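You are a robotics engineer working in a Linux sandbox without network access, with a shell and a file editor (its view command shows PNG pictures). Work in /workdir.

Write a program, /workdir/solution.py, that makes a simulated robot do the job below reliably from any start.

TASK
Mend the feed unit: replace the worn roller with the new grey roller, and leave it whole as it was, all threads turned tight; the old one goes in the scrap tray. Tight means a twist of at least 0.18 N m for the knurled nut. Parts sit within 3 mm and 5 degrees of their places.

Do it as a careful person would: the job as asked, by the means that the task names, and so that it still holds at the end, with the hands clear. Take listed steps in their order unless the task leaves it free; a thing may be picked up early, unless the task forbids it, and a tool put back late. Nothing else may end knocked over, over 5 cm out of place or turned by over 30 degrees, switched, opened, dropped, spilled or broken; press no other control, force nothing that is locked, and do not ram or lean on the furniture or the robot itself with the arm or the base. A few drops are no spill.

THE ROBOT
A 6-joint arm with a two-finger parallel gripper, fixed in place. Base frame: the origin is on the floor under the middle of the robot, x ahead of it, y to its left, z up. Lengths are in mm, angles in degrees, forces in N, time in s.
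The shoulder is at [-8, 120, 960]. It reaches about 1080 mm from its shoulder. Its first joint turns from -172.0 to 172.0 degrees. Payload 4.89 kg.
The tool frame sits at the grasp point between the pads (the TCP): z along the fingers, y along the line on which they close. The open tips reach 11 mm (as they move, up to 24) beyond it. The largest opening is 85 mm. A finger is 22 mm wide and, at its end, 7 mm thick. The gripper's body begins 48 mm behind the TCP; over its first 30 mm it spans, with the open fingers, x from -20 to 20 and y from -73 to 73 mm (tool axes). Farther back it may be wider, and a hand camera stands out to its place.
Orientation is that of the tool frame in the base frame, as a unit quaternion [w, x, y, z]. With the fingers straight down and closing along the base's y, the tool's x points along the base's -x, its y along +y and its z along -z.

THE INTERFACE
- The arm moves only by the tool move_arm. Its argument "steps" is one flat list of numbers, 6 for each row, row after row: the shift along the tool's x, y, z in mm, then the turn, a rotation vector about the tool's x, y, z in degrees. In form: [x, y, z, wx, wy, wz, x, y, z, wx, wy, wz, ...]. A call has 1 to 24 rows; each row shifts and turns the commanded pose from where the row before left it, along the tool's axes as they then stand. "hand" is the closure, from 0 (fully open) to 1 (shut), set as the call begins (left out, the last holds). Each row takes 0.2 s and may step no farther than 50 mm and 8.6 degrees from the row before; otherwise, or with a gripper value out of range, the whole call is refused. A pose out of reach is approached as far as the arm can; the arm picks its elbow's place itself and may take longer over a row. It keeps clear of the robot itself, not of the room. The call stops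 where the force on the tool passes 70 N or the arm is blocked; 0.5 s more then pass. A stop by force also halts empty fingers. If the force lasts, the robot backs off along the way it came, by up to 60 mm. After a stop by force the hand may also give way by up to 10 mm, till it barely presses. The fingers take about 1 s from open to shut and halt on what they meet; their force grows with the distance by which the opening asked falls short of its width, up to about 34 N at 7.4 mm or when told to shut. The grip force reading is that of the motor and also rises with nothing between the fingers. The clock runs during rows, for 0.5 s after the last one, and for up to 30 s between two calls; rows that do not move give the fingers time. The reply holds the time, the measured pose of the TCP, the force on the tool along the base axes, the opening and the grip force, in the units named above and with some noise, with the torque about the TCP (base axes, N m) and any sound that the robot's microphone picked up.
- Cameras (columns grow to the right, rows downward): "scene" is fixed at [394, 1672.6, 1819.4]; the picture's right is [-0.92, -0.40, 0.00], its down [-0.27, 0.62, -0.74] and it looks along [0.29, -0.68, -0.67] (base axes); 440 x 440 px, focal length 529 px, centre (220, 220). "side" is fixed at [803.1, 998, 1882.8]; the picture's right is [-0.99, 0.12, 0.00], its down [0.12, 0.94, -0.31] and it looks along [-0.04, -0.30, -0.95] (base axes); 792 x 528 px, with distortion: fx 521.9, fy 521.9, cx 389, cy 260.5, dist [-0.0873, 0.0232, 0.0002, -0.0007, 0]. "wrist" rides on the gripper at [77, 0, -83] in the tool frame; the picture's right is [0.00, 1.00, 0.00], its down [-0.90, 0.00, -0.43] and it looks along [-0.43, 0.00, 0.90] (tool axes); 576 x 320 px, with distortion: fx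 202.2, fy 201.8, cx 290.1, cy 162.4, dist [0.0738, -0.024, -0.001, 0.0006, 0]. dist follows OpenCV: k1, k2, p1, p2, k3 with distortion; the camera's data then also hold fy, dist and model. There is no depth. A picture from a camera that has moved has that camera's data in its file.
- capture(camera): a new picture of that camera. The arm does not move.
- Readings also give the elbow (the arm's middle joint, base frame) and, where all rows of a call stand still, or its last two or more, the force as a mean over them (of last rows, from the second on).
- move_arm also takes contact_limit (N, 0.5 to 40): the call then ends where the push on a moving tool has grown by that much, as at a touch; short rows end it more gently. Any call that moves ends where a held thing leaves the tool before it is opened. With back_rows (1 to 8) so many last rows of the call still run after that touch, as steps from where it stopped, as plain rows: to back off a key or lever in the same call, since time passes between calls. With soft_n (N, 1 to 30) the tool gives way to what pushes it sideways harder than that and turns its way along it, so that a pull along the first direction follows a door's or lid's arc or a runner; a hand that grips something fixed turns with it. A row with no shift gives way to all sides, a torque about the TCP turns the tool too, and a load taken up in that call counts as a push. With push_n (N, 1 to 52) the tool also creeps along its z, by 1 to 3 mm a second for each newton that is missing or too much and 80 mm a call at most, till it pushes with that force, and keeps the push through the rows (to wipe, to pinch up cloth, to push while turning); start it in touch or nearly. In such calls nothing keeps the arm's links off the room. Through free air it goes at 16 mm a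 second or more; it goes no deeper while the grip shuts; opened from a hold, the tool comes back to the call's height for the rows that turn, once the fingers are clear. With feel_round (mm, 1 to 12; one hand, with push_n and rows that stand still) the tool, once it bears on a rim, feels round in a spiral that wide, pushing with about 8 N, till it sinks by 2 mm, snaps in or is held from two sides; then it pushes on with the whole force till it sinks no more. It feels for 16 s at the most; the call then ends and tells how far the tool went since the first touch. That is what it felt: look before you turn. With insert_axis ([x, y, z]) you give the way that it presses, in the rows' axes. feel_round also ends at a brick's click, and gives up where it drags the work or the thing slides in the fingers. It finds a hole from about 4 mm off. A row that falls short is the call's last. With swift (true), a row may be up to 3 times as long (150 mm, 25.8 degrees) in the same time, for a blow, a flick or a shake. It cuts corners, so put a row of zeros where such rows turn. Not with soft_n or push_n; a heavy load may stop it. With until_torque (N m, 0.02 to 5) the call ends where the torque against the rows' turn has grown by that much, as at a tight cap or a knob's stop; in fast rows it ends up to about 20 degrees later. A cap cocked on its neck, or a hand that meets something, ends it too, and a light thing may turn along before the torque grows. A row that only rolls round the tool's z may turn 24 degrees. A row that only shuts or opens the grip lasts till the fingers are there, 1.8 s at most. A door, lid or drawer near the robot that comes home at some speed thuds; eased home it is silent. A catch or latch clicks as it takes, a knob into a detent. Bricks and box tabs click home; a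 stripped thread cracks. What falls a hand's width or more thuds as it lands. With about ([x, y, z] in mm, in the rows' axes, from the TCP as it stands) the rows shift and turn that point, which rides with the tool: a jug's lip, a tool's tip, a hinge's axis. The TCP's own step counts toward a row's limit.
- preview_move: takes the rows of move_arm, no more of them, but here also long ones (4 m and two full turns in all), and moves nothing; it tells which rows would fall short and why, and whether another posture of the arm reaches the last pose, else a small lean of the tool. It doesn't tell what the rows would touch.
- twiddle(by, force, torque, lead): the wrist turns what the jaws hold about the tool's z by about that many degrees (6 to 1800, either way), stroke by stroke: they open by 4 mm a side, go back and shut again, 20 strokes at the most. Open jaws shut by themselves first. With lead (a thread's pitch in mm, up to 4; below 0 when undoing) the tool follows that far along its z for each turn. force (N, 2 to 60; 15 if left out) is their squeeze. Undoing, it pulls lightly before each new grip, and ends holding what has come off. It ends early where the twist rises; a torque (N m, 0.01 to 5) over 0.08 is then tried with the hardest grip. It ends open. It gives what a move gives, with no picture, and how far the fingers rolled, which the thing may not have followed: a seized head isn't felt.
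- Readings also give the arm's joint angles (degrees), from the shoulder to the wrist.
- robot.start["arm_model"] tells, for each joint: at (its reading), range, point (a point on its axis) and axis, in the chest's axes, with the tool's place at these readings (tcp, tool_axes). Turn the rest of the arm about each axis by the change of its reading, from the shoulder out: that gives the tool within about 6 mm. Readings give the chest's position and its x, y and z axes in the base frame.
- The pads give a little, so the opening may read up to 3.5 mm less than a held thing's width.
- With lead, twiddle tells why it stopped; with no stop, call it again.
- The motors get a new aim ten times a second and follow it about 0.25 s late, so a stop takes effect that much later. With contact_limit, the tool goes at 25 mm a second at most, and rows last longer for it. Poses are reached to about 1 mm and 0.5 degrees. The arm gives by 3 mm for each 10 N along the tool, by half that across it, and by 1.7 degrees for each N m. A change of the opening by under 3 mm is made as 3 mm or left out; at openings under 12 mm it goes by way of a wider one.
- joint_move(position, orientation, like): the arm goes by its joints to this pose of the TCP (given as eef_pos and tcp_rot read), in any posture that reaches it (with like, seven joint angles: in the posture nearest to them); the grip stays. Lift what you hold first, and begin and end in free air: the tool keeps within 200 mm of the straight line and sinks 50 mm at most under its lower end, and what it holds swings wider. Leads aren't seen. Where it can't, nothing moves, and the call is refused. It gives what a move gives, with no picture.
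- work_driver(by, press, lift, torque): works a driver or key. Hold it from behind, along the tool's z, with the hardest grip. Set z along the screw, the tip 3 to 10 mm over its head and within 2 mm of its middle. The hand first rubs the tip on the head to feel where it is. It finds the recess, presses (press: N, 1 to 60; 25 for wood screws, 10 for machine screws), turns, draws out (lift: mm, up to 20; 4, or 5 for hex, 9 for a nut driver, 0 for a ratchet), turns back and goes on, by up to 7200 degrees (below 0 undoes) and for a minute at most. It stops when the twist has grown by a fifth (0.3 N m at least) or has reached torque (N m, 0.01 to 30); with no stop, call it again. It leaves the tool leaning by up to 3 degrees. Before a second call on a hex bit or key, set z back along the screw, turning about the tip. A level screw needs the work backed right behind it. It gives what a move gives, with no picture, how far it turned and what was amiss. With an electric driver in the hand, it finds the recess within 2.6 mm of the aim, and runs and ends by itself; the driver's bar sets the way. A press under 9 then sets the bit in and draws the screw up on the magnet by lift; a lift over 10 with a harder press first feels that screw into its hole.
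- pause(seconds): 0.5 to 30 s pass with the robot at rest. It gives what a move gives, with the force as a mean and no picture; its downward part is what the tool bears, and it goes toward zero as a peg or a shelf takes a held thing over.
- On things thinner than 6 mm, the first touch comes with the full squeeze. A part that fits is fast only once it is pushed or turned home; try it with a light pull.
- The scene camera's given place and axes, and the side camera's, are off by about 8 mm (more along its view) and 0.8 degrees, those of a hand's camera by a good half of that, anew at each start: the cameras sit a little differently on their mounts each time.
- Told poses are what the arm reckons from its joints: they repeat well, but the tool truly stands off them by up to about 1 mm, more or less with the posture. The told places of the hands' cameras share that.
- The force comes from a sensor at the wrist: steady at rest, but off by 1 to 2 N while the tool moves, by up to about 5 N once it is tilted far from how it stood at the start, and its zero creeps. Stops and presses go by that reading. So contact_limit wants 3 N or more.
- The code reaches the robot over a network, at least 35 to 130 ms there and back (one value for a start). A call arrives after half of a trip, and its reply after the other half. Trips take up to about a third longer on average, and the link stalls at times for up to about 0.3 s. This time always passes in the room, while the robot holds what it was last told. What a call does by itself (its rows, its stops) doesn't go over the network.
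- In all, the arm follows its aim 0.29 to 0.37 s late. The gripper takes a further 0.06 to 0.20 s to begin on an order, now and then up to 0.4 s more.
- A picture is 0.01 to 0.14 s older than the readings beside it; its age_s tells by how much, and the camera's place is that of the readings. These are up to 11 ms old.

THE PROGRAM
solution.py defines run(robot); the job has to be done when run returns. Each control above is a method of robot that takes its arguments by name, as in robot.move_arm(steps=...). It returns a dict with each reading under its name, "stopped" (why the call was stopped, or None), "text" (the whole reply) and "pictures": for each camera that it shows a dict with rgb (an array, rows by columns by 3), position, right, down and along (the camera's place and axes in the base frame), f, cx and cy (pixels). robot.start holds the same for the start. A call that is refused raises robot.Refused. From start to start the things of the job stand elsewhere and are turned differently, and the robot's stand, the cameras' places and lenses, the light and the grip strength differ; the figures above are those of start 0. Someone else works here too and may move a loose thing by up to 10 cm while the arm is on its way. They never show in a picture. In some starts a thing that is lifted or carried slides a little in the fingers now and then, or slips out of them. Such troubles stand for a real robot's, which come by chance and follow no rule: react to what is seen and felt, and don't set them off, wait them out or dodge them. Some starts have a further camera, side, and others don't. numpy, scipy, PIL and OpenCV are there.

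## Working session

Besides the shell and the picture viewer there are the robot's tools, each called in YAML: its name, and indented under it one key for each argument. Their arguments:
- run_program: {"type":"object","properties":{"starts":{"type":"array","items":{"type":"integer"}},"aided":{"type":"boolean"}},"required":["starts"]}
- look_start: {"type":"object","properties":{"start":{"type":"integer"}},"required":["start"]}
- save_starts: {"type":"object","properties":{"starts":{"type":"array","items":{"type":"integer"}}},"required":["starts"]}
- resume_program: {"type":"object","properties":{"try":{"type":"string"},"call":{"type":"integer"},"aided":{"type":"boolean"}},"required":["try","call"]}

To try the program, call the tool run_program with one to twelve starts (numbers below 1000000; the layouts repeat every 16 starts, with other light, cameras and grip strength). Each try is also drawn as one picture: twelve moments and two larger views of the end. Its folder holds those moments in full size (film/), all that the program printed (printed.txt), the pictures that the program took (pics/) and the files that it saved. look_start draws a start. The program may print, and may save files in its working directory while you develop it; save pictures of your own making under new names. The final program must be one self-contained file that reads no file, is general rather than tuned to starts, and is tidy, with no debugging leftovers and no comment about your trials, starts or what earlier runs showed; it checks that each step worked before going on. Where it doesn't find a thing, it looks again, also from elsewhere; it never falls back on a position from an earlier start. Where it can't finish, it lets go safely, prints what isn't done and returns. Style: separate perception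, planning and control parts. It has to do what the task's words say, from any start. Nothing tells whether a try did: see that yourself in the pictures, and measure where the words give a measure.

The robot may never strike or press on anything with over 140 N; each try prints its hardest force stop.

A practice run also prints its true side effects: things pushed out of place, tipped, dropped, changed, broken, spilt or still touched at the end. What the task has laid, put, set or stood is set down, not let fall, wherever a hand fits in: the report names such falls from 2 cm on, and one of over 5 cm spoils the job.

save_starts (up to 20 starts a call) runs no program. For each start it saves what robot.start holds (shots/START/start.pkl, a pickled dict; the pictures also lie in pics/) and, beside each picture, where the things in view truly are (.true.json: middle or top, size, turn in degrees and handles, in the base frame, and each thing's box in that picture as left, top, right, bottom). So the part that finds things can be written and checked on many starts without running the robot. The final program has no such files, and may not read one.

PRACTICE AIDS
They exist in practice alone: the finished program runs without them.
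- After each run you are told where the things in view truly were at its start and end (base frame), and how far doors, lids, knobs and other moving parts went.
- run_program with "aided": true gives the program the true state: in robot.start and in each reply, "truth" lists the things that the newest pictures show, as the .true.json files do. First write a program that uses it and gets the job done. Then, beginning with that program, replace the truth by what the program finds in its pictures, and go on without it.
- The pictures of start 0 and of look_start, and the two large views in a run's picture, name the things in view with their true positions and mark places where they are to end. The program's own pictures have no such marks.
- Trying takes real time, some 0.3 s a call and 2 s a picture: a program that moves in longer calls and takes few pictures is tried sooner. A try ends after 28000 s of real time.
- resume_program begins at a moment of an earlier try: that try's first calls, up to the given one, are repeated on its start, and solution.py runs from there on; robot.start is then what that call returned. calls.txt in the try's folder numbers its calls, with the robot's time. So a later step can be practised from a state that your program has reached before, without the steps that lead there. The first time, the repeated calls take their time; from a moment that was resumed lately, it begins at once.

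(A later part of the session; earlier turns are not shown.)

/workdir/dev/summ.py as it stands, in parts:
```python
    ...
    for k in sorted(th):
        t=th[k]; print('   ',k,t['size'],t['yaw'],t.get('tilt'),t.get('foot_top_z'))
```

View /workdir/dev/m_wrist_0.png

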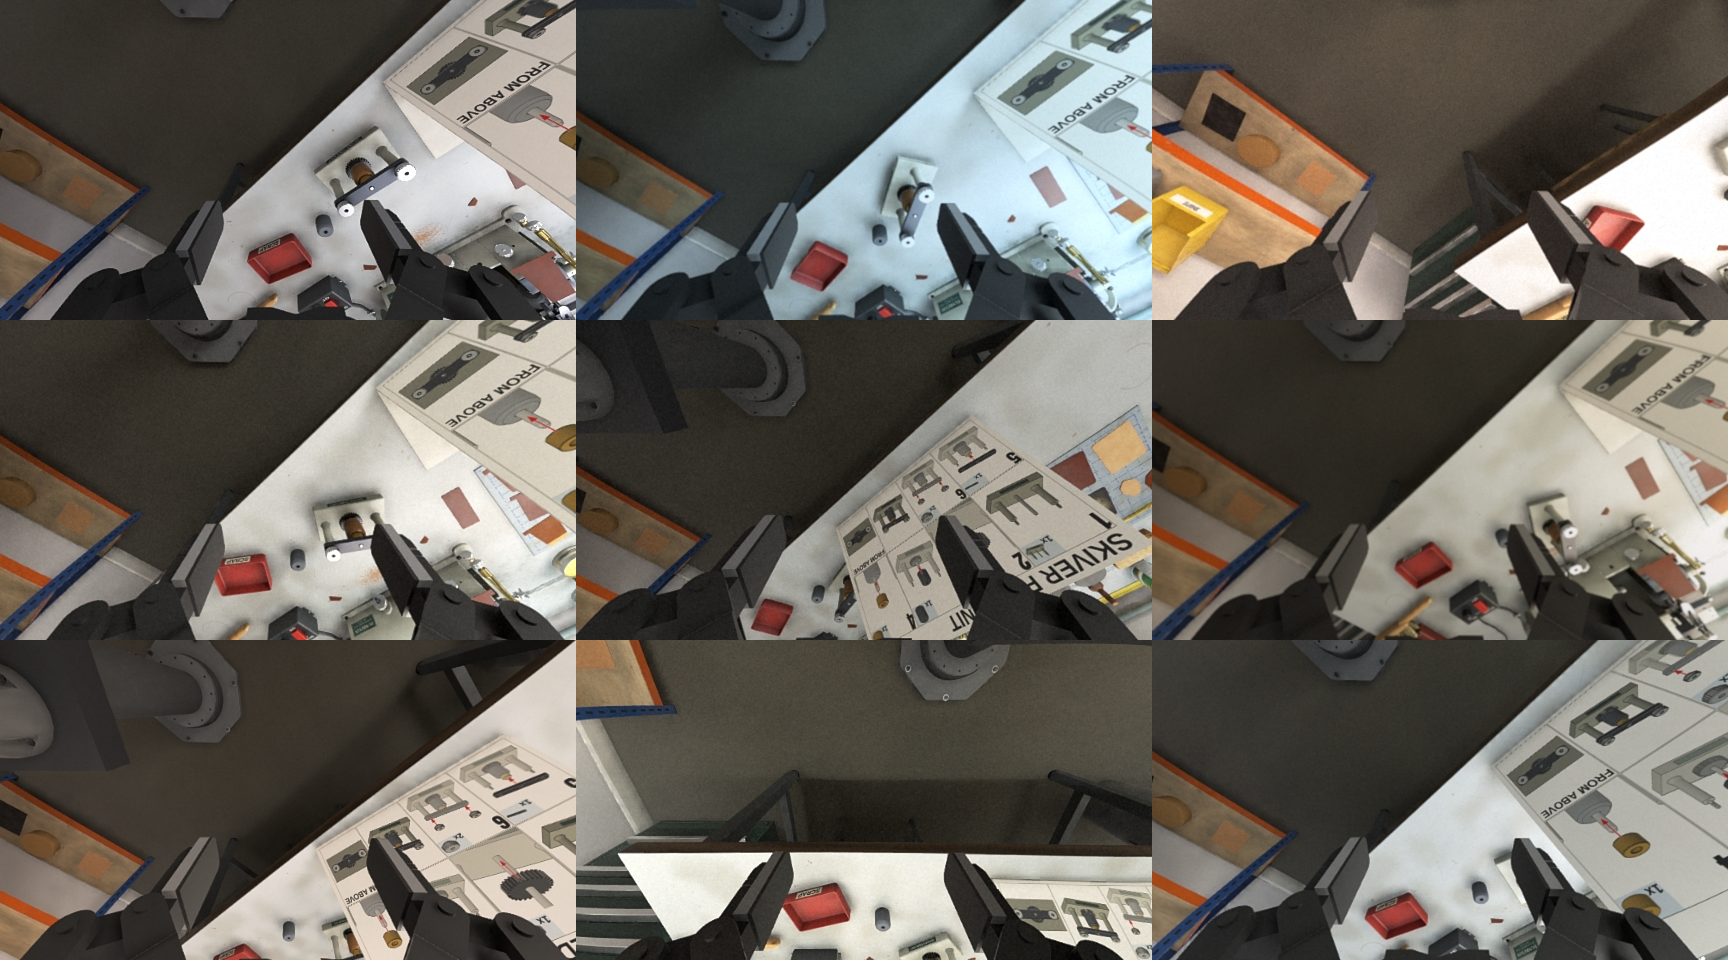

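View /workdir/dev/m_scene_0.png

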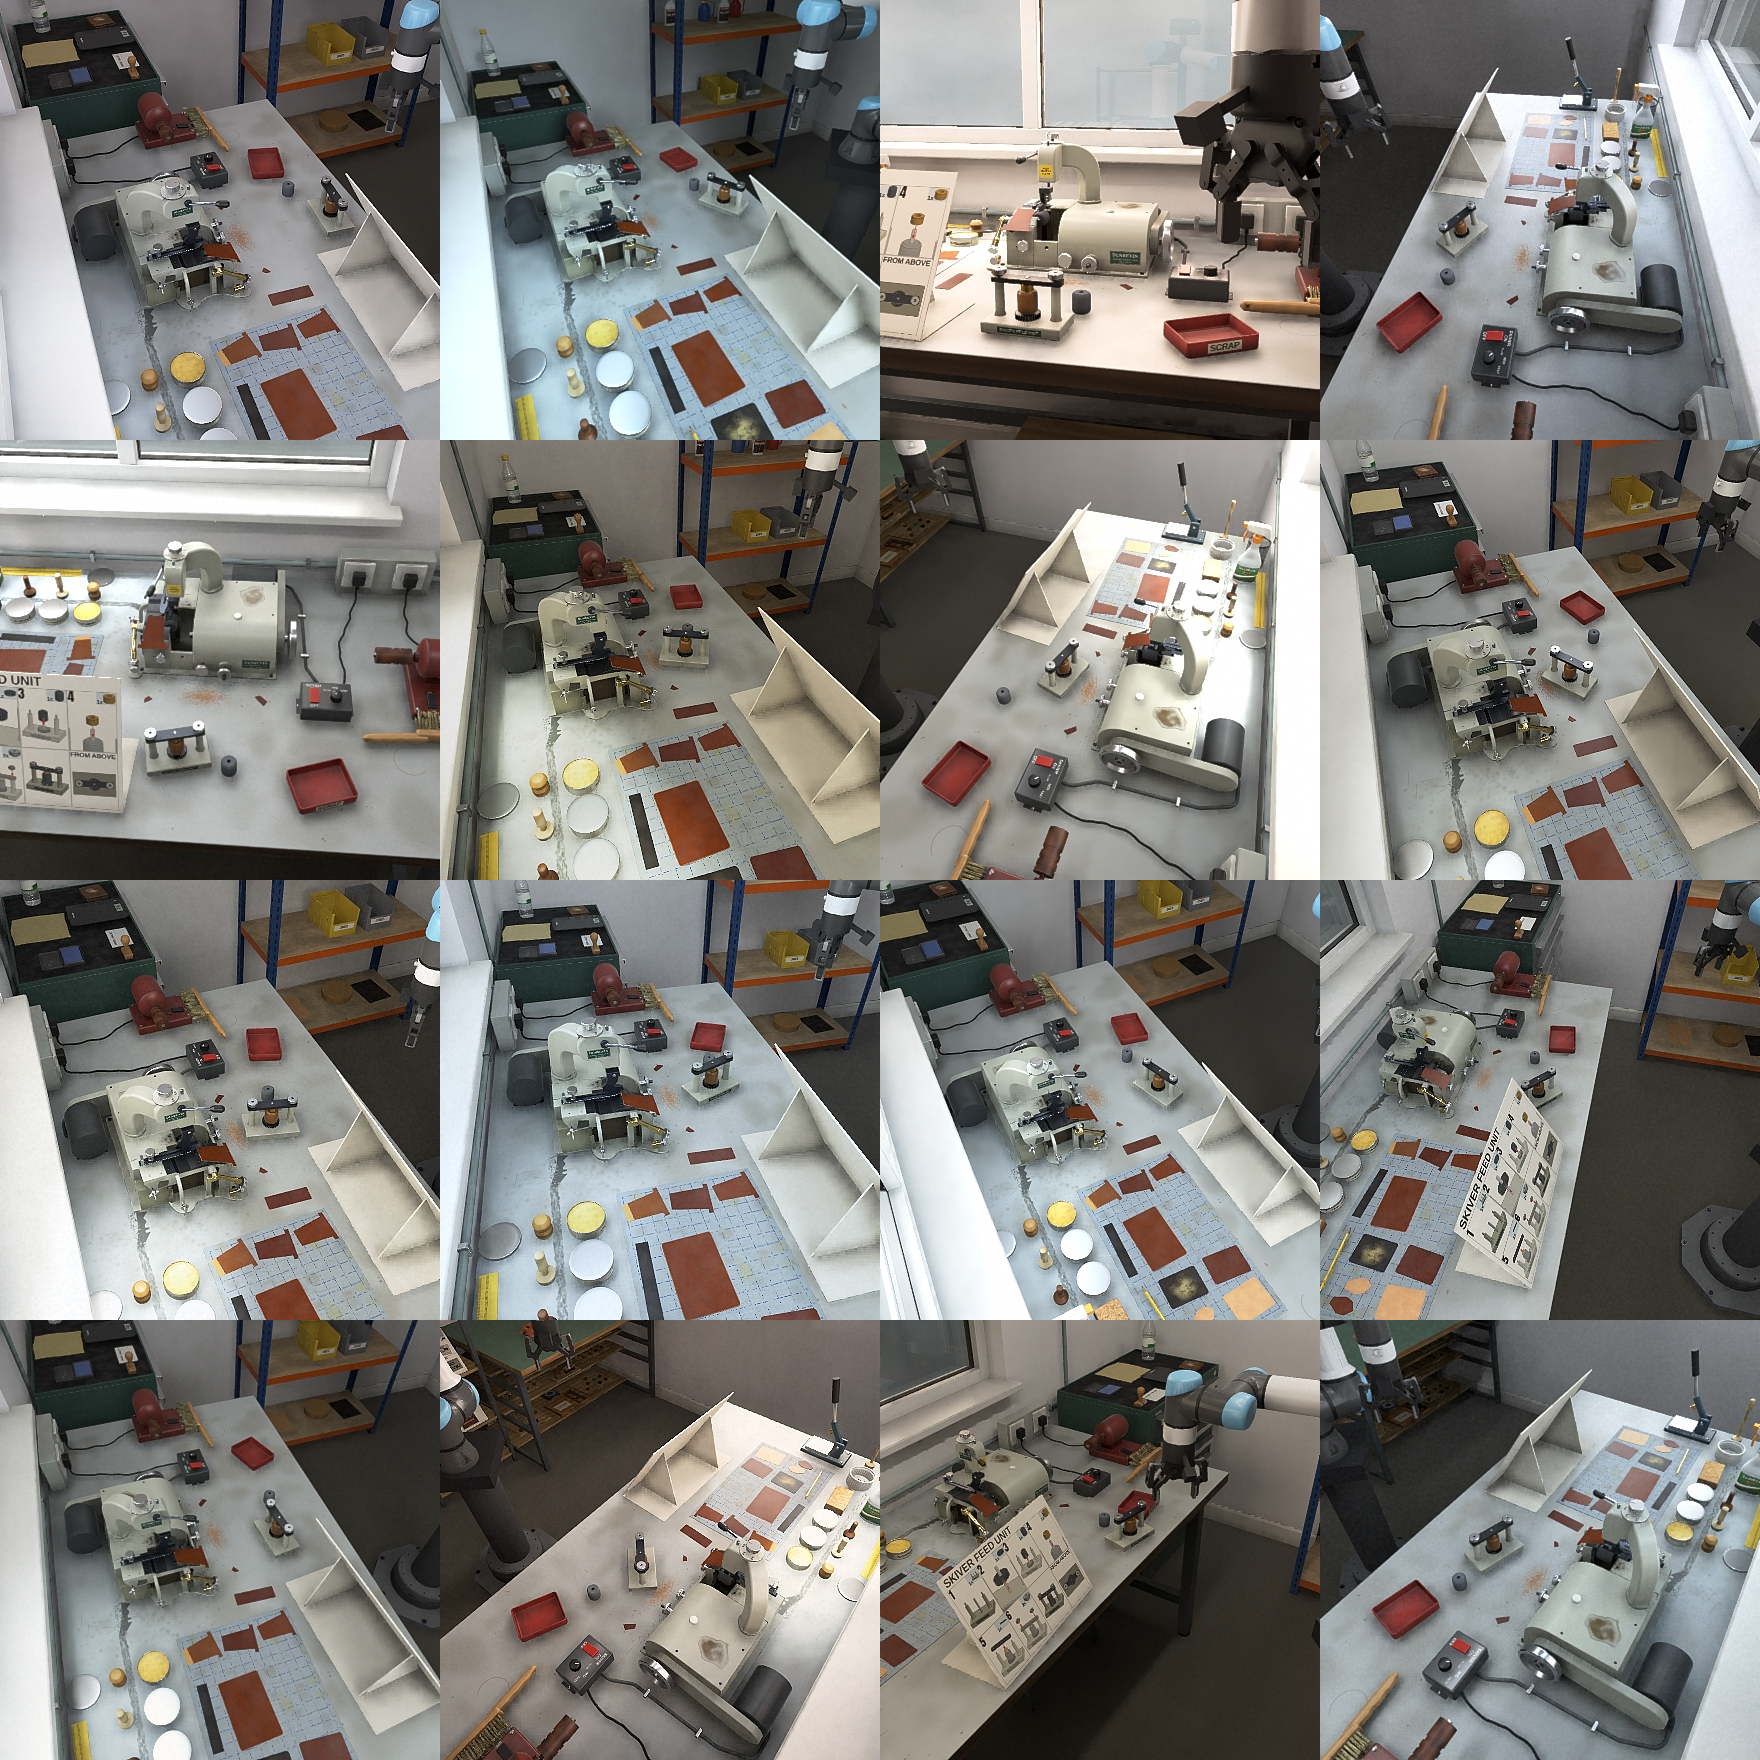

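View /workdir/dev/m_side_0.png

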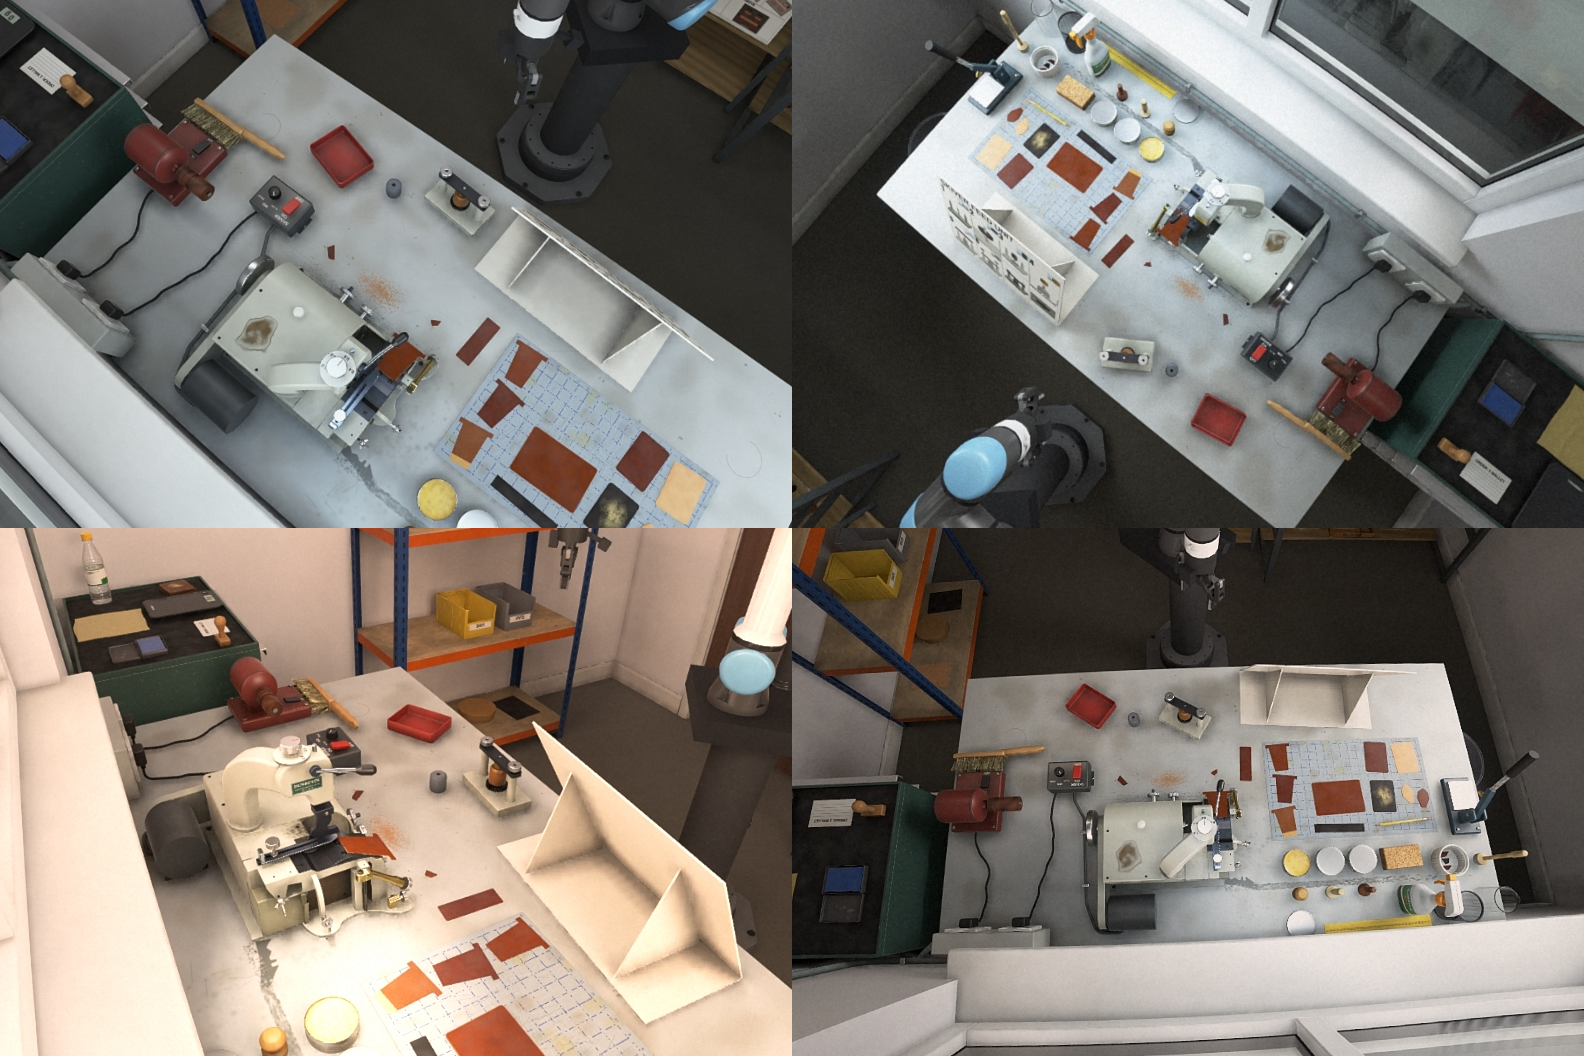

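```bash
cd /workdir; cat > dev/base.py <<'E'
import numpy as np, pickle, time
from scipy.spatial.transform import Rotation as Rot
def quatR(q): return Rot.from_quat([q[1],q[2],q[3],q[0]]).as_matrix()
def down(yaw, lean=0.0):
    R0=np.diag([-1.,1,-1])
    return Rot.from_euler('z',yaw,degrees=True).as_matrix()@R0@Rot.from_euler('y',lean,degrees=True).as_matrix()
class Arm:
    def __init__(s,robot):
        s.r=robot; s.last=robot.start; s.p=np.array(s.last['eef_pos']); s.R=quatR(s.last['tcp_rot']); s.shots=[]
    def note(s,r,tag=''):
        s.last=r
        print(tag,'t',r['time'],'pos',r['eef_pos'],'rot',r['tcp_rot'],'F',r['force'],'M',r['moment'],'open',r['opening'],r['grip_force'],'stop',r['stopped'],list(r.get('pictures',{})))
        return r
    def sync(s):
        s.p=np.array(s.last['eef_pos']); s.R=quatR(s.last['tcp_rot'])
    def go(s,p,R=None,step=45,**kw):
        p=np.array(p,float); R=s.R if R is None else R
        rv=Rot.from_matrix(s.R.T@R).as_rotvec(degrees=True)
        n=int(max(1,np.ceil(np.linalg.norm(p-s.p)/step),np.ceil(np.linalg.norm(rv)/8.3)))
        rows=[];Rc=s.R.copy();dR=Rot.from_rotvec(rv/n,degrees=True).as_matrix()
        for i in range(n):
            rows.append(list(Rc.T@(p-s.p)/n)+list(rv/n)); Rc=Rc@dR
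        for i in range(0,n,24):
            r=s.r.move_arm(steps=[float(v) for row in rows[i:i+24] for v in row],**kw)
            s.note(r,'go %s'%np.round(p,1))
            if r['stopped']: s.sync(); return r
        s.p=p; s.R=R
        return r
    def hand(s,h,n=1):
        return s.note(s.r.move_arm(steps=[0.]*6*n,hand=h),'hand')
    def shot(s,tag='',cam='wrist'):
        r=s.r.capture(camera=cam)
        s.shots.append(dict(tag=tag,pic=r['pictures'][cam],eef_pos=r.get('eef_pos'),tcp_rot=r.get('tcp_rot'),truth=r.get('truth'),cmd=(s.p.copy(),s.R.copy()),opening=r.get('opening')))
        pickle.dump(s.shots,open('shots.pkl','wb'))
        return r
def things(r):
    t=r['truth']
    return t
E
cat dev/base.py > solution.py; cat >> solution.py <<'E'
def run(robot):
    a=Arm(robot)
    print(type(robot.start['truth']), robot.start['truth'])
    U=np.array([581,523,860.]); yaw=-49+90
    a.go([484,393,1120])
    print(a.last['text'])
    a.go([581,523,1050],down(yaw)); r=a.shot('high'); print(r['text']); print(r.keys())
    a.go([581,523,960]); a.shot('mid')
    a.go([581,523,915]); a.shot('low')
    # side view
    d=np.array([np.cos(np.radians(yaw)),np.sin(np.radians(yaw)),0])
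    a.go(U-d*70+[0,0,60],down(yaw,-25)); a.shot('lean')
    a.go(U-d*60+[0,0,0],down(yaw,-40)); a.shot('lean2')
    a.go(U-d*60+[0,0,100],down(yaw))
    a.go([726,470,900],down(yaw)); a.shot('roller')
    a.go([726,470,845],down(yaw)); a.shot('roller')
    a.go([726,470,1000],down(yaw))
    a.go([450,450,1100],down(yaw))
    L=np.array([359,768,913.]); 
    a.go(L-d*210+[0,0,70],down(yaw,-40)); a.shot('leaflet')
    e=np.array([-d[1],d[0],0])
    a.go(L-d*150+e*100+[0,0,20],down(yaw,-40)); a.shot('leaflet')
    a.go(L-d*150-e*100+[0,0,20],down(yaw,-40)); a.shot('leaflet')
E
```

```text
(no output)
```

run_program:
  starts: [0]
  aided: true

```text
start 0: the program ran to its end; ended at 22 s after 24 calls; force stops 0; side effects: none; picture: runs/002_start0/film.png
truly, at the start (base frame, mm): feed unit middle [581.0, 523.0, 831.0], turned -49.0 degrees; drive gear middle [581.0, 523.0, 807.0], turned -49.0 degrees; grey roller middle [726.0, 470.0, 800.0], turned 150.0 degrees; brass bush middle [581.0, 523.0, 858.0], turned -49.0 degrees; bridge plate middle [581.0, 523.0, 869.0], turned -49.0 degrees; knurled nut middle [547.0, 563.0, 881.0], turned -49.0 degrees; knurled nut middle [615.0, 484.0, 881.0], turned -49.0 degrees; worn roller middle [581.0, 523.0, 832.0], turned -49.0 degrees; scrap top [837.0, 369.0, 784.0], turned -60.0 degrees; feed unit leaflet middle [359.0, 768.0, 913.0], turned -47.0 degrees; scrap tray middle [837.0, 369.0, 794.0], turned -60.0 degrees
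truly, at the end (base frame, mm): feed unit middle [581.0, 523.0, 831.0], turned -49.0 degrees; drive gear middle [581.0, 523.0, 807.0], turned -49.0 degrees; grey roller middle [726.0, 470.0, 800.0], turned 150.0 degrees; brass bush middle [581.0, 523.0, 858.0], turned -49.0 degrees; bridge plate middle [581.0, 523.0, 869.0], turned -49.0 degrees; knurled nut middle [547.0, 563.0, 881.0], turned -49.0 degrees; knurled nut middle [615.0, 484.0, 881.0], turned -49.0 degrees; worn roller middle [581.0, 523.0, 832.0], turned -49.0 degrees; scrap top [837.0, 369.0, 784.0], turned -60.0 degrees; feed unit leaflet middle [359.0, 768.0, 913.0], turned -47.0 degrees; brown leather middle [485.0, 878.0, 784.0], turned to -0.0 degrees (shut 0.0, open 80.0); tan leather pocket middle [506.0, 902.0, 784.0], turned -41.0 degrees; chestnut trial strip middle [590.0, 838.0, 781.0], turned -49.0 degrees; brown leather middle [525.0, 924.0, 784.0], turned to -0.0 degrees (shut 0.0, open 80.0); tan leather offcut middle [675.0, 788.0, 781.0], turned -15.0 degrees
truly, parts that move: brown leather turns from 0 (shut) to 80 (open) degrees: 0.6 at the start, -0 to 0.6 on the way, -0 at the end; foot lift lever turns from 0 (shut) to 60 (open) degrees: -0 at the start, -0 to -0 on the way, -0 at the end; wide knurled knob turns from -180 (shut) to 180 (open) degrees: 0 at the start, 0 to 0 on the way, 0 at the end; small knurled knob turns from -180 (shut) to 180 (open) degrees: 0 at the start, 0 to 0 on the way, 0 at the end; spindle feed knob turns from -180 (shut) to 180 (open) degrees: 0 at the start, 0 to 0 on the way, 0 at the end; skiver switch turns from 9 (shut) to -9 (open) degrees: 9 at the start, 9 to 9 on the way, 9 at the end; speed dial turns from -45 (shut) to 45 (open)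 degrees: -45 at the start, -45 to -45 on the way, -45 at the end; hand wheel turns from 0 (shut) to 360 (open) degrees: 0 at the start, 0 to 0 on the way, 0 at the end
s: [483.3, 393.4, 1119.9]
tcp_rot: [0.001, 0.0, 1.0, 0.0]
force: [-1.1, -1.0, -0.4]
moment: [0.13, -0.13, -0.01]
opening: 85.1
grip_force: 0.0
joint angles: [29.5, 9.5, 0.0, 83.0, 92.6, 90.0, 29.5]
elbow: [118.1, 40.9, 1378.9]
joints allow a turn about the tool's z of: [140.0, -200.0]
chest position: [-0.2, 0.0, 960.0]
chest axes: [[1.0, 0.0, 0.0], [0.0, 1.0, 0.0], [0.0, 0.0, 1.0]]
go [ 581.  523. 1050.] t 2.9 pos [580.9, 523.3, 1049.3] rot [0.001, -0.351, 0.936, -0.002] F [-1.1, 0.0, -0.1] M [-0.02, -0.18, -0.01] open 85.1 0.1 stop None []
taken
dict_keys(['stopped', 'text', 'taken', 'truth', 'pictures'])
go [581. 523. 960.] t 4.1 pos [581.1, 523.4, 959.7] rot [0.002, -0.35, 0.937, -0.001] F [-0.9, -0.7, 0.3] M [0.1, -0.14, -0.01] open 85.1 0.1 stop None []
go [581. 523. 915.] t 5.0 pos [581.1, 523.5, 914.3] rot [0.002, -0.35, 0.937, -0.001] F [-0.9, 0.0, -0.1] M [-0.01, -0.12, -0.01] open 85.1 0.2 stop None []
go [528.2 477.1 920. ] t 6.6 pos [528.2, 477.5, 920.2] rot [0.204, -0.341, 0.914, 0.078] F [-0.2, -1.2, 0.2] M [0.14, 0.0, 0.06] open 85.1 0.0 stop None []
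go [535.7 483.6 860. ] t 7.8 pos [536.0, 484.2, 859.7] rot [0.319, -0.329, 0.881, 0.119] F [-0.8, -1.7, -0.2] M [0.2, -0.09, 0.09] open 85.1 0.1 stop None []
go [535.7 483.6 960. ] t 9.6 pos [535.9, 483.7, 959.8] rot [0.001, -0.349, 0.937, 0.001] F [-0.9, -0.7, 0.1] M [0.09, -0.12, 0.01] open 85.1 0.1 stop None []
go [726. 470. 900.] t 11.3 pos [726.0, 470.2, 900.3] rot [-0.001, -0.349, 0.937, 0.002] F [-0.8, -0.6, 0.2] M [0.06, -0.12, -0.01] open 85.1 0.2 stop None []
go [726. 470. 845.] t 12.5 pos [725.8, 469.8, 844.6] rot [0.0, -0.349, 0.937, 0.001] F [-0.4, -0.1, 0.0] M [0.01, -0.07, 0.04] open 85.1 0.1 stop None []
go [ 726.  470. 1000.] t 14.1 pos [725.3, 470.1, 999.7] rot [0.001, -0.349, 0.937, 0.001] F [-0.7, -0.5, -0.6] M [0.07, -0.11, -0.03] open 85.1 0.1 stop None []
go [ 450.  450. 1100.] t 16.2 pos [449.4, 450.2, 1099.7] rot [0.003, -0.349, 0.937, 0.001] F [-0.6, -0.3, 0.3] M [0.06, -0.06, 0.01] open 85.1 0.0 stop None []
go [200.5 630.2 983. ] t 18.6 pos [200.2, 630.6, 982.6] rot [0.321, -0.329, 0.88, 0.12] F [0.2, -1.5, 0.2] M [0.15, 0.06, 0.12] open 85.1 0.1 stop None []
go [180.2 745.1 933. ] t 20.0 pos [179.6, 745.0, 932.6] rot [0.32, -0.329, 0.88, 0.12] F [0.0, -1.7, -0.1] M [0.18, -0.02, 0.13] open 85.1 0.2 stop None []
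go [311.4 594.1 933. ] t 21.8 pos [311.0, 594.0, 932.4] rot [0.321, -0.33, 0.88, 0.122] F [-0.7, -1.5, -0.4] M [0.17, -0.13, 0.04] open 85.1 0.0 stop None []
```

```bash
cd /workdir; ls -R runs | head -60; cat > dev/view.py <<'E'
import pickle,sys,numpy as np,cv2
from PIL import Image
def mont(ims,nc,scale,out):
    ims=[cv2.resize(i,None,fx=scale,fy=scale,interpolation=cv2.INTER_CUBIC) for i in ims]
    h=max(i.shape[0] for i in ims); w=max(i.shape[1] for i in ims); nr=(len(ims)+nc-1)//nc
    M=np.zeros((h*nr,w*nc,3),np.uint8)
    for k,i in enumerate(ims): M[(k//nc)*h:(k//nc)*h+i.shape[0],(k%nc)*w:(k%nc)*w+i.shape[1]]=i
    Image.fromarray(M).save(out)
if __name__=='__main__':
    S=pickle.load(open(sys.argv[1],'rb')); idx=eval(sys.argv[2]); nc=int(sys.argv[3]); sc=float(sys.argv[4])
    crop=eval(sys.argv[5]) if len(sys.argv)>5 else None
    ims=[]
    for i in idx:
        im=S[i]['pic']['rgb']
        if crop: im=im[crop[1]:crop[3],crop[0]:crop[2]]
        ims.append(np.ascontiguousarray(im))
    mont(ims,nc,sc,'dev/v.png')
E
python3 dev/view.py runs/002_start0/shots.pkl "range(0,6)" 2 1.6; cp dev/v.png dev/v1.png;  python3 dev/view.py runs/002_start0/shots.pkl "range(6,10)" 2 1.6
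```

```text
runs:
002_start0

runs/002_start0:
calls.txt
film
film.png
pics
printed.txt
shots.pkl
solution.py

runs/002_start0/film:
00_0s.png
01_0s.png
02_5s.png
03_5s.png
04_5s.png
05_11s.png
06_11s.png
07_19s.png
08_19s.png
09_19s.png
10_22s.png
11_22s.png

runs/002_start0/pics:
000_scene.json
000_scene.png
000_side.json
000_side.png
000_wrist.json
000_wrist.png
003_wrist.json
003_wrist.png
005_wrist.json
005_wrist.png
008_wrist.json
008_wrist.png
010_wrist.json
010_wrist.png
012_wrist.json
012_wrist.png
016_wrist.json
016_wrist.png
018_wrist.json
018_wrist.png
023_wrist.json
023_wrist.png
025_wrist.json
025_wrist.png
027_wrist.json
027_wrist.png
```

View /workdir/dev/v1.png

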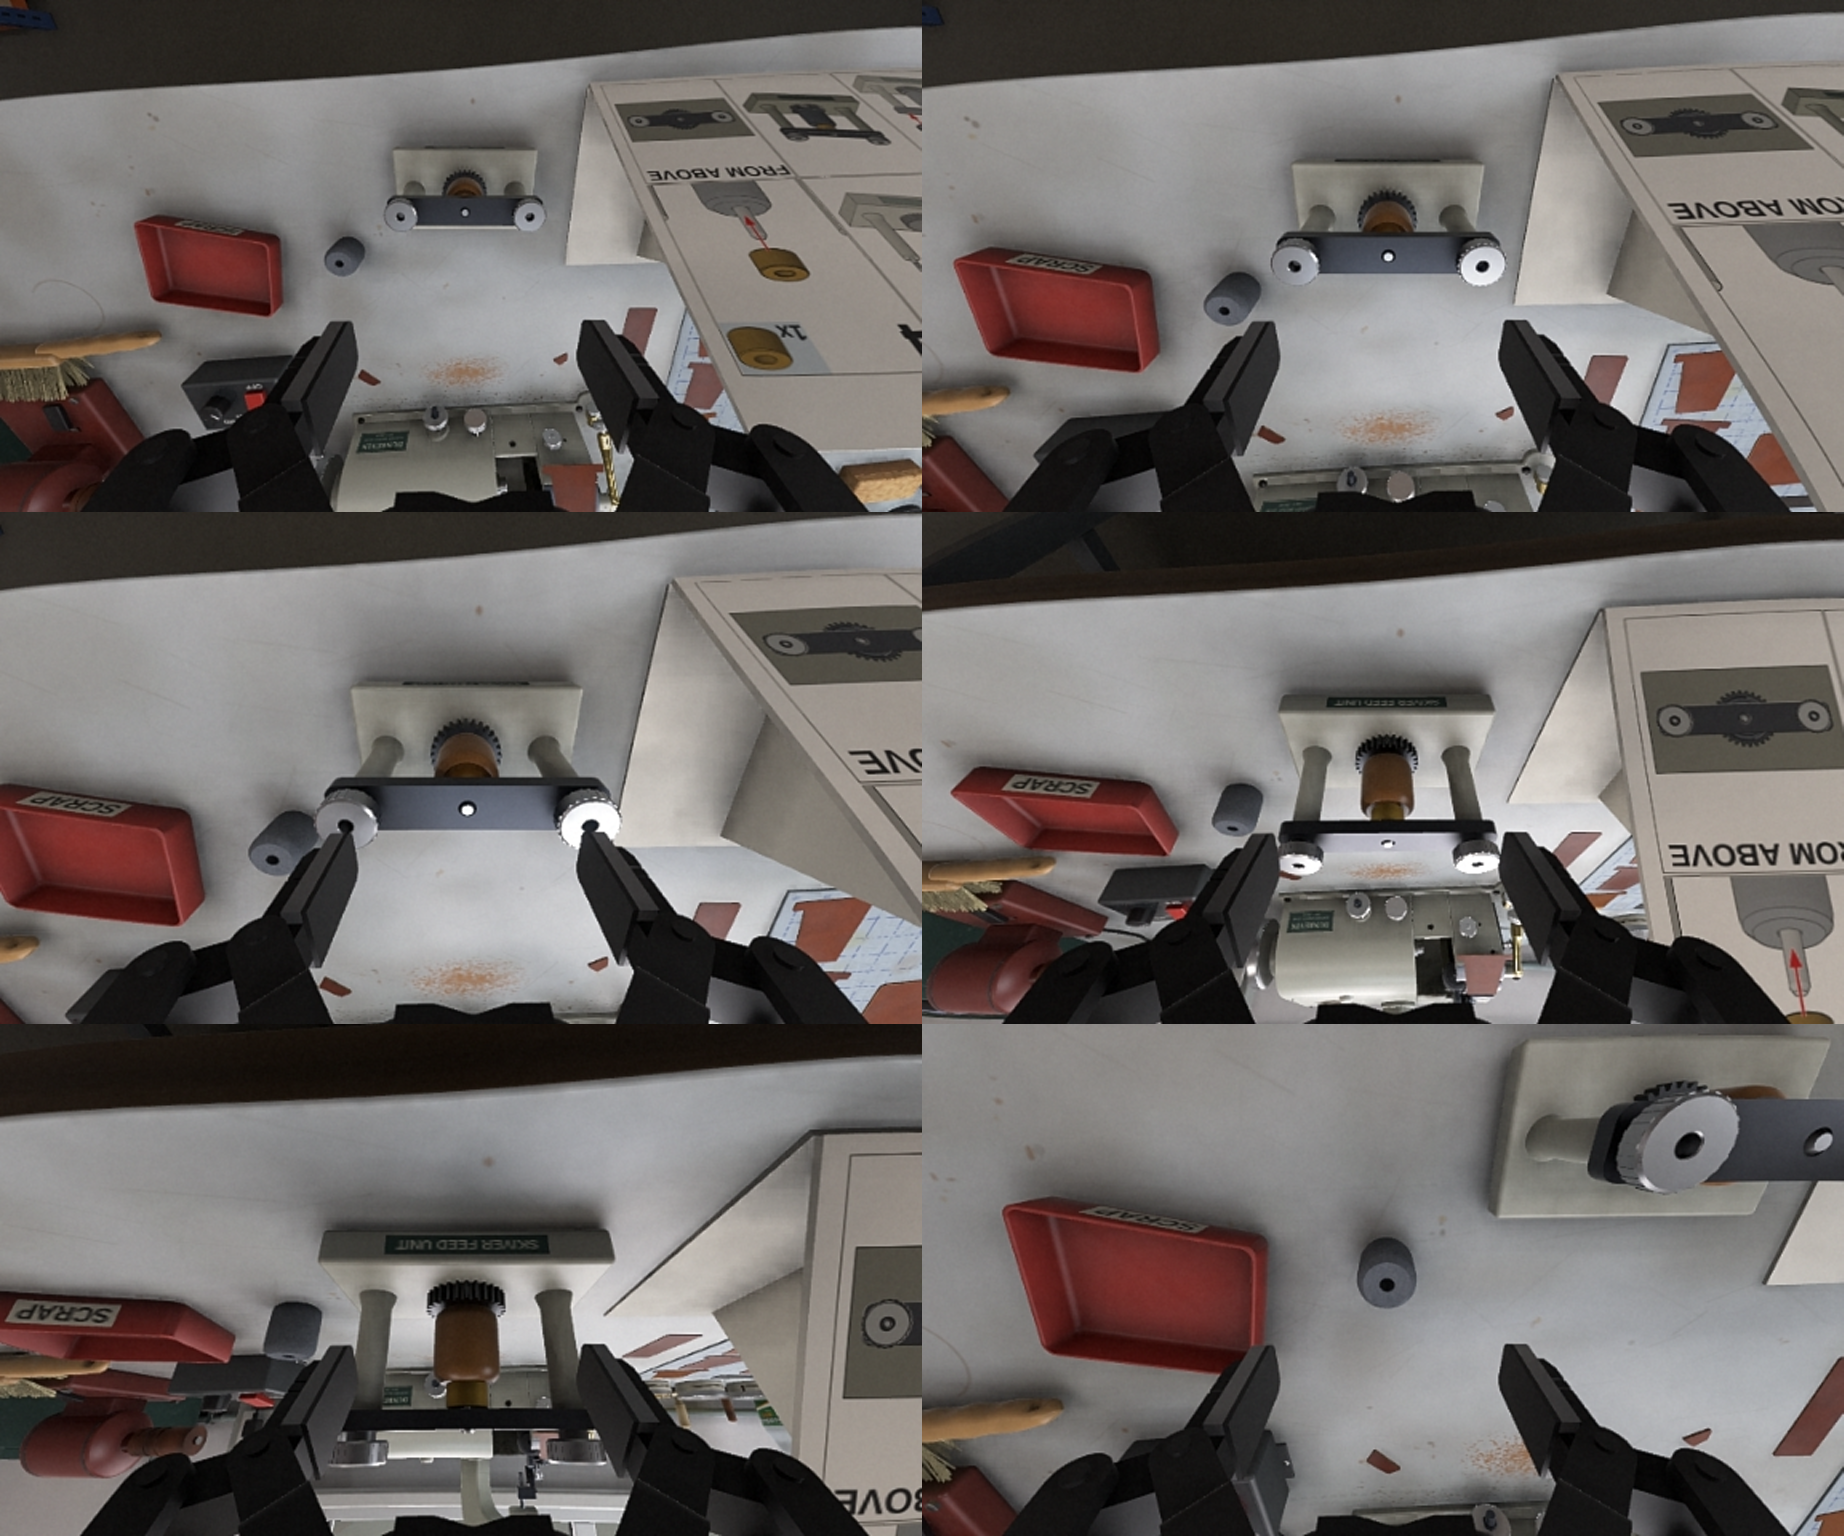

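View /workdir/dev/v.png

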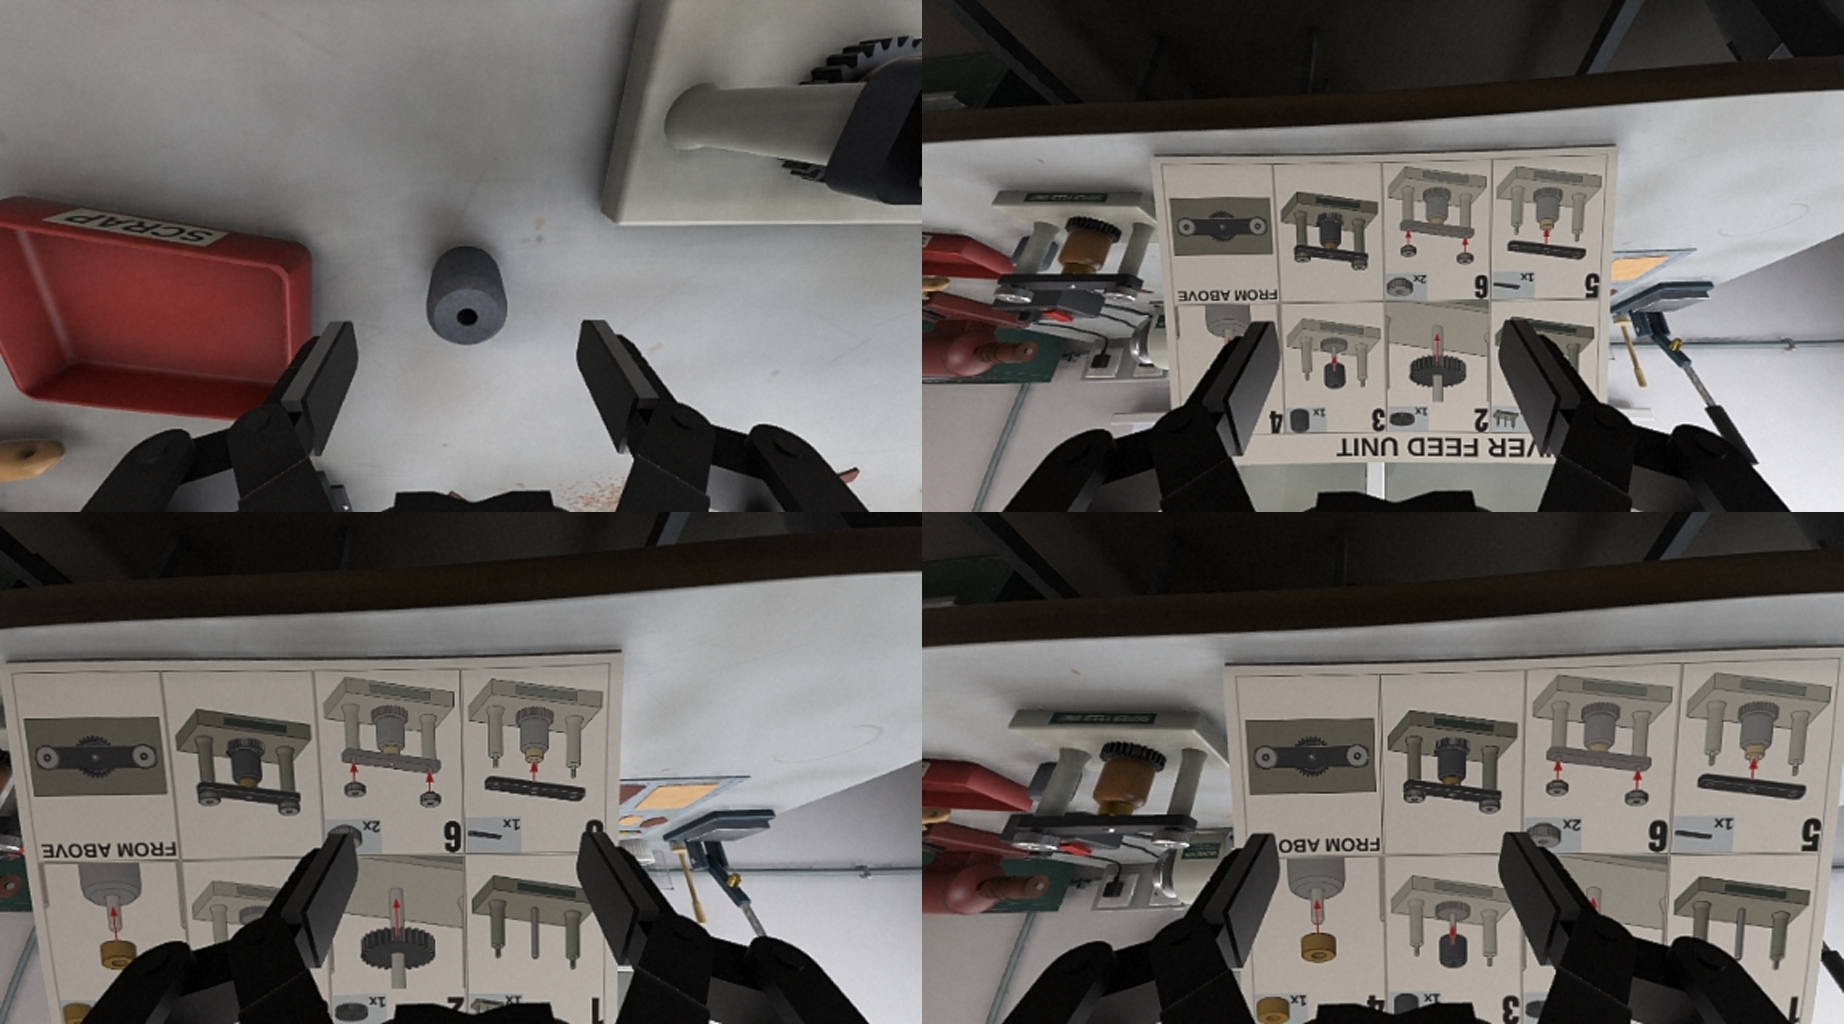

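```bash
cd /workdir; cat runs/002_start0/calls.txt | cut -c1-200 | head; cat dev/base.py > solution.py; cat >> solution.py <<'E'
def tr(r,names=('knurled nut','feed unit','bridge plate')):
    t=r['truth']; t=t['things'] if isinstance(t,dict) else t
    for x in t:
        if x['name'] in names: print('   T',x['name'],x['centre'],x['yaw'],x['tilt'],x['foot_top_z'])
def run(robot):
    a=Arm(robot)
    yaw=-49+90
    a.go([600,400,1080],down(yaw))
    a.go([700,380,830],down(yaw))
    for h in (0,0.3,0.5,0.58,0.7,0.85,1.0):
        a.hand(h); a.hand(h,2)
        a.go([700,380,815])
        r=a.go([700,380,785],step=5,contact_limit=4)
        print(r['text'].replace('\n',' | ')[:400])
        r=a.note(robot.pause(seconds=0.5),'pause')
        a.go([700,380,830])
        a.shot('h%.2f'%h)
    a.hand(0.45)
    a.go([700,380,930])
    a.go([615,484,930],down(yaw-45))
    a.go([615,484,900]); a.shot('nut')
    a.hand(0.8); a.hand(0.8,2); r=a.shot('nut'); tr(r)
    for k in range(8):
        r=robot.twiddle(by=-360,force=25,lead=-1.0,torque=0.6); a.note(r,'tw'); print(r['text'].replace('\n',' | '))
        r=a.shot('tw'); tr(r)
        if a.last['opening']<28: break
E
```

```text
1 1.1 s move_arm
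2 2.9 s move_arm
3 2.9 s capture
4 4.1 s move_arm
5 4.1 s capture
6 5.0 s move_arm
7 5.1 s capture
8 6.6 s move_arm
9 6.7 s capture
10 7.8 s move_arm
```

run_program:
  starts: [0]
  aided: true

```text
start 0: the program ran to its end; ended at 302 s after 73 calls; force stops 0; side effects: fu nut2 is still touched; picture: runs/003_start0/film.png
truly, at the start (base frame, mm): feed unit middle [581.0, 523.0, 831.0], turned -49.0 degrees; drive gear middle [581.0, 523.0, 807.0], turned -49.0 degrees; grey roller middle [726.0, 470.0, 800.0], turned 150.0 degrees; brass bush middle [581.0, 523.0, 858.0], turned -49.0 degrees; bridge plate middle [581.0, 523.0, 869.0], turned -49.0 degrees; knurled nut middle [547.0, 563.0, 881.0], turned -49.0 degrees; knurled nut middle [615.0, 484.0, 881.0], turned -49.0 degrees; worn roller middle [581.0, 523.0, 832.0], turned -49.0 degrees; scrap top [837.0, 369.0, 784.0], turned -60.0 degrees; feed unit leaflet middle [359.0, 768.0, 913.0], turned -47.0 degrees; scrap tray middle [837.0, 369.0, 794.0], turned -60.0 degrees
truly, at the end (base frame, mm): feed unit middle [581.0, 523.0, 831.0], turned -49.0 degrees; drive gear middle [581.0, 523.0, 807.0], turned -49.0 degrees; grey roller middle [726.0, 470.0, 800.0], turned 150.0 degrees; brass bush middle [581.0, 523.0, 858.0], turned -49.0 degrees; bridge plate middle [581.0, 523.0, 869.0], turned -49.0 degrees; knurled nut middle [547.0, 563.0, 881.0], turned -49.0 degrees; knurled nut middle [615.0, 484.0, 892.0], turned -50.0 degrees; worn roller middle [581.0, 523.0, 832.0], turned -49.0 degrees; scrap top [837.0, 369.0, 784.0], turned -60.0 degrees; scrap tray middle [837.0, 369.0, 794.0], turned -60.0 degrees; chestnut leather offcut middle [884.0, 601.0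, 781.0], turned -95.0 degrees; tan leather offcut middle [675.0, 788.0, 781.0], turned -15.0 degrees; spindle feed knob middle [857.0, 709.0, 808.0], turned to 0.0 degrees (shut -180.0, open 180.0); wide knurled knob middle [820.0, 752.0, 813.0], turned to 0.0 degrees (shut -180.0, open 180.0); skiver switch middle [958.0, 501.0, 831.0], turned to 9.0 degrees (shut 9.0, open -9.0); chestnut trial strip middle [590.0, 838.0, 781.0], turned -49.0 degrees
truly, parts that move: skiver switch turns from 9 (shut) to -9 (open) degrees: 9 at the start, 9 to 9 on the way, 9 at the end; speed dial turns from -45 (shut) to 45 (open) degrees: -45 at the start, -45 to -45 on the way, -45 at the end; spindle feed knob turns from -180 (shut) to 180 (open) degrees: 0 at the start, 0 to 0 on the way, 0 at the end; wide knurled knob turns from -180 (shut) to 180 (open) degrees: 0 at the start, 0 to 0 on the way, 0 at the end
F [-0.8, -0.5, -0.3] M [0.06, -0.11, -0.02] open 38.0 0.0 stop None []
time: 231.7 | eef_pos: [614.5, 484.2, 904.7] | tcp_rot: [0.003, 0.999, -0.038, 0.001] | force: [-0.8, -0.5, -0.3] | mean force: [-0.85, -0.44, -0.32] | moment: [0.06, -0.11, -0.02] | opening: 38.0 | grip_force: 0.0 | joint angles: [30.7, 38.0, 0.0, 74.2, 112.1, 90.3, -144.8] | elbow: [281.0, 139.9, 1295.0] | chest position: [-0.2, 0.0, 960.0] | chest axes: [[1.0, 0.0, 0.0], [0.0, 1.0, 0.0], [0.0, 0.0, 1.0]] | fingers rolled: -360.0 | strokes: 3
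   T feed unit [581.0, 523.0, 831.0] -49.0 0 [780.0, 882.0]
   T bridge plate [581.0, 523.0, 869.0] -49.0 0 [865.0, 874.0]
   T knurled nut [547.0, 563.0, 881.0] -49.0 0 [874.0, 888.0]
   T knurled nut [615.0, 484.0, 886.0] -50.0 0 [879.0, 893.0]
tw t 267.8 pos [614.8, 484.2, 906.1] rot [0.001, 0.999, -0.039, 0.0] F [-0.8, -0.5, -0.4] M [0.06, -0.1, -0.02] open 38.4 0.0 stop None []
time: 267.8 | eef_pos: [614.8, 484.2, 906.1] | tcp_rot: [0.001, 0.999, -0.039, 0.0] | force: [-0.8, -0.5, -0.4] | mean force: [-0.87, -0.5, -0.29] | moment: [0.06, -0.1, -0.02] | opening: 38.4 | grip_force: 0.0 | joint angles: [30.7, 37.9, 0.0, 74.2, 112.0, 90.1, -144.8] | elbow: [281.1, 139.1, 1294.9] | chest position: [-0.2, 0.0, 960.0] | chest axes: [[1.0, 0.0, 0.0], [0.0, 1.0, 0.0], [0.0, 0.0, 1.0]] | fingers rolled: -360.0 | strokes: 3
   T feed unit [581.0, 523.0, 831.0] -49.0 0 [780.0, 882.0]
   T bridge plate [581.0, 523.0, 869.0] -49.0 0 [865.0, 874.0]
   T knurled nut [547.0, 563.0, 881.0] -49.0 0 [874.0, 888.0]
   T knurled nut [615.0, 484.0, 887.0] -51.0 0 [880.0, 894.0]
tw t 302.1 pos [614.6, 484.3, 911.4] rot [0.001, 0.999, -0.04, -0.003] F [-0.3, -0.1, -1.4] M [-0.02, -0.04, -0.03] open 25.3 33.7 stop it has come off its thread and is still held []
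time: 302.1 | eef_pos: [614.6, 484.3, 911.4] | tcp_rot: [0.001, 0.999, -0.04, -0.003] | force: [-0.3, -0.1, -1.4] | moment: [-0.02, -0.04, -0.03] | opening: 25.3 | grip_force: 33.7 | joint angles: [30.6, 37.7, 0.0, 73.6, 111.0, 89.9, -144.8] | elbow: [279.9, 137.8, 1296.1] | chest position: [-0.2, 0.0, 960.0] | chest axes: [[1.0, 0.0, 0.0], [0.0, 1.0, 0.0], [0.0, 0.0, 1.0]] | fingers rolled: -360.0 | strokes: 3 | stopped: it has come off its thread and is still held
   T feed unit [581.0, 523.0, 831.0] -49.0 0 [780.0, 882.0]
   T bridge plate [581.0, 523.0, 869.0] -49.0 0 [865.0, 874.0]
   T knurled nut [547.0, 563.0, 881.0] -49.0 0 [874.0, 888.0]
   T knurled nut [615.0, 484.0, 892.0] -50.0 0 [885.0, 899.0]
```

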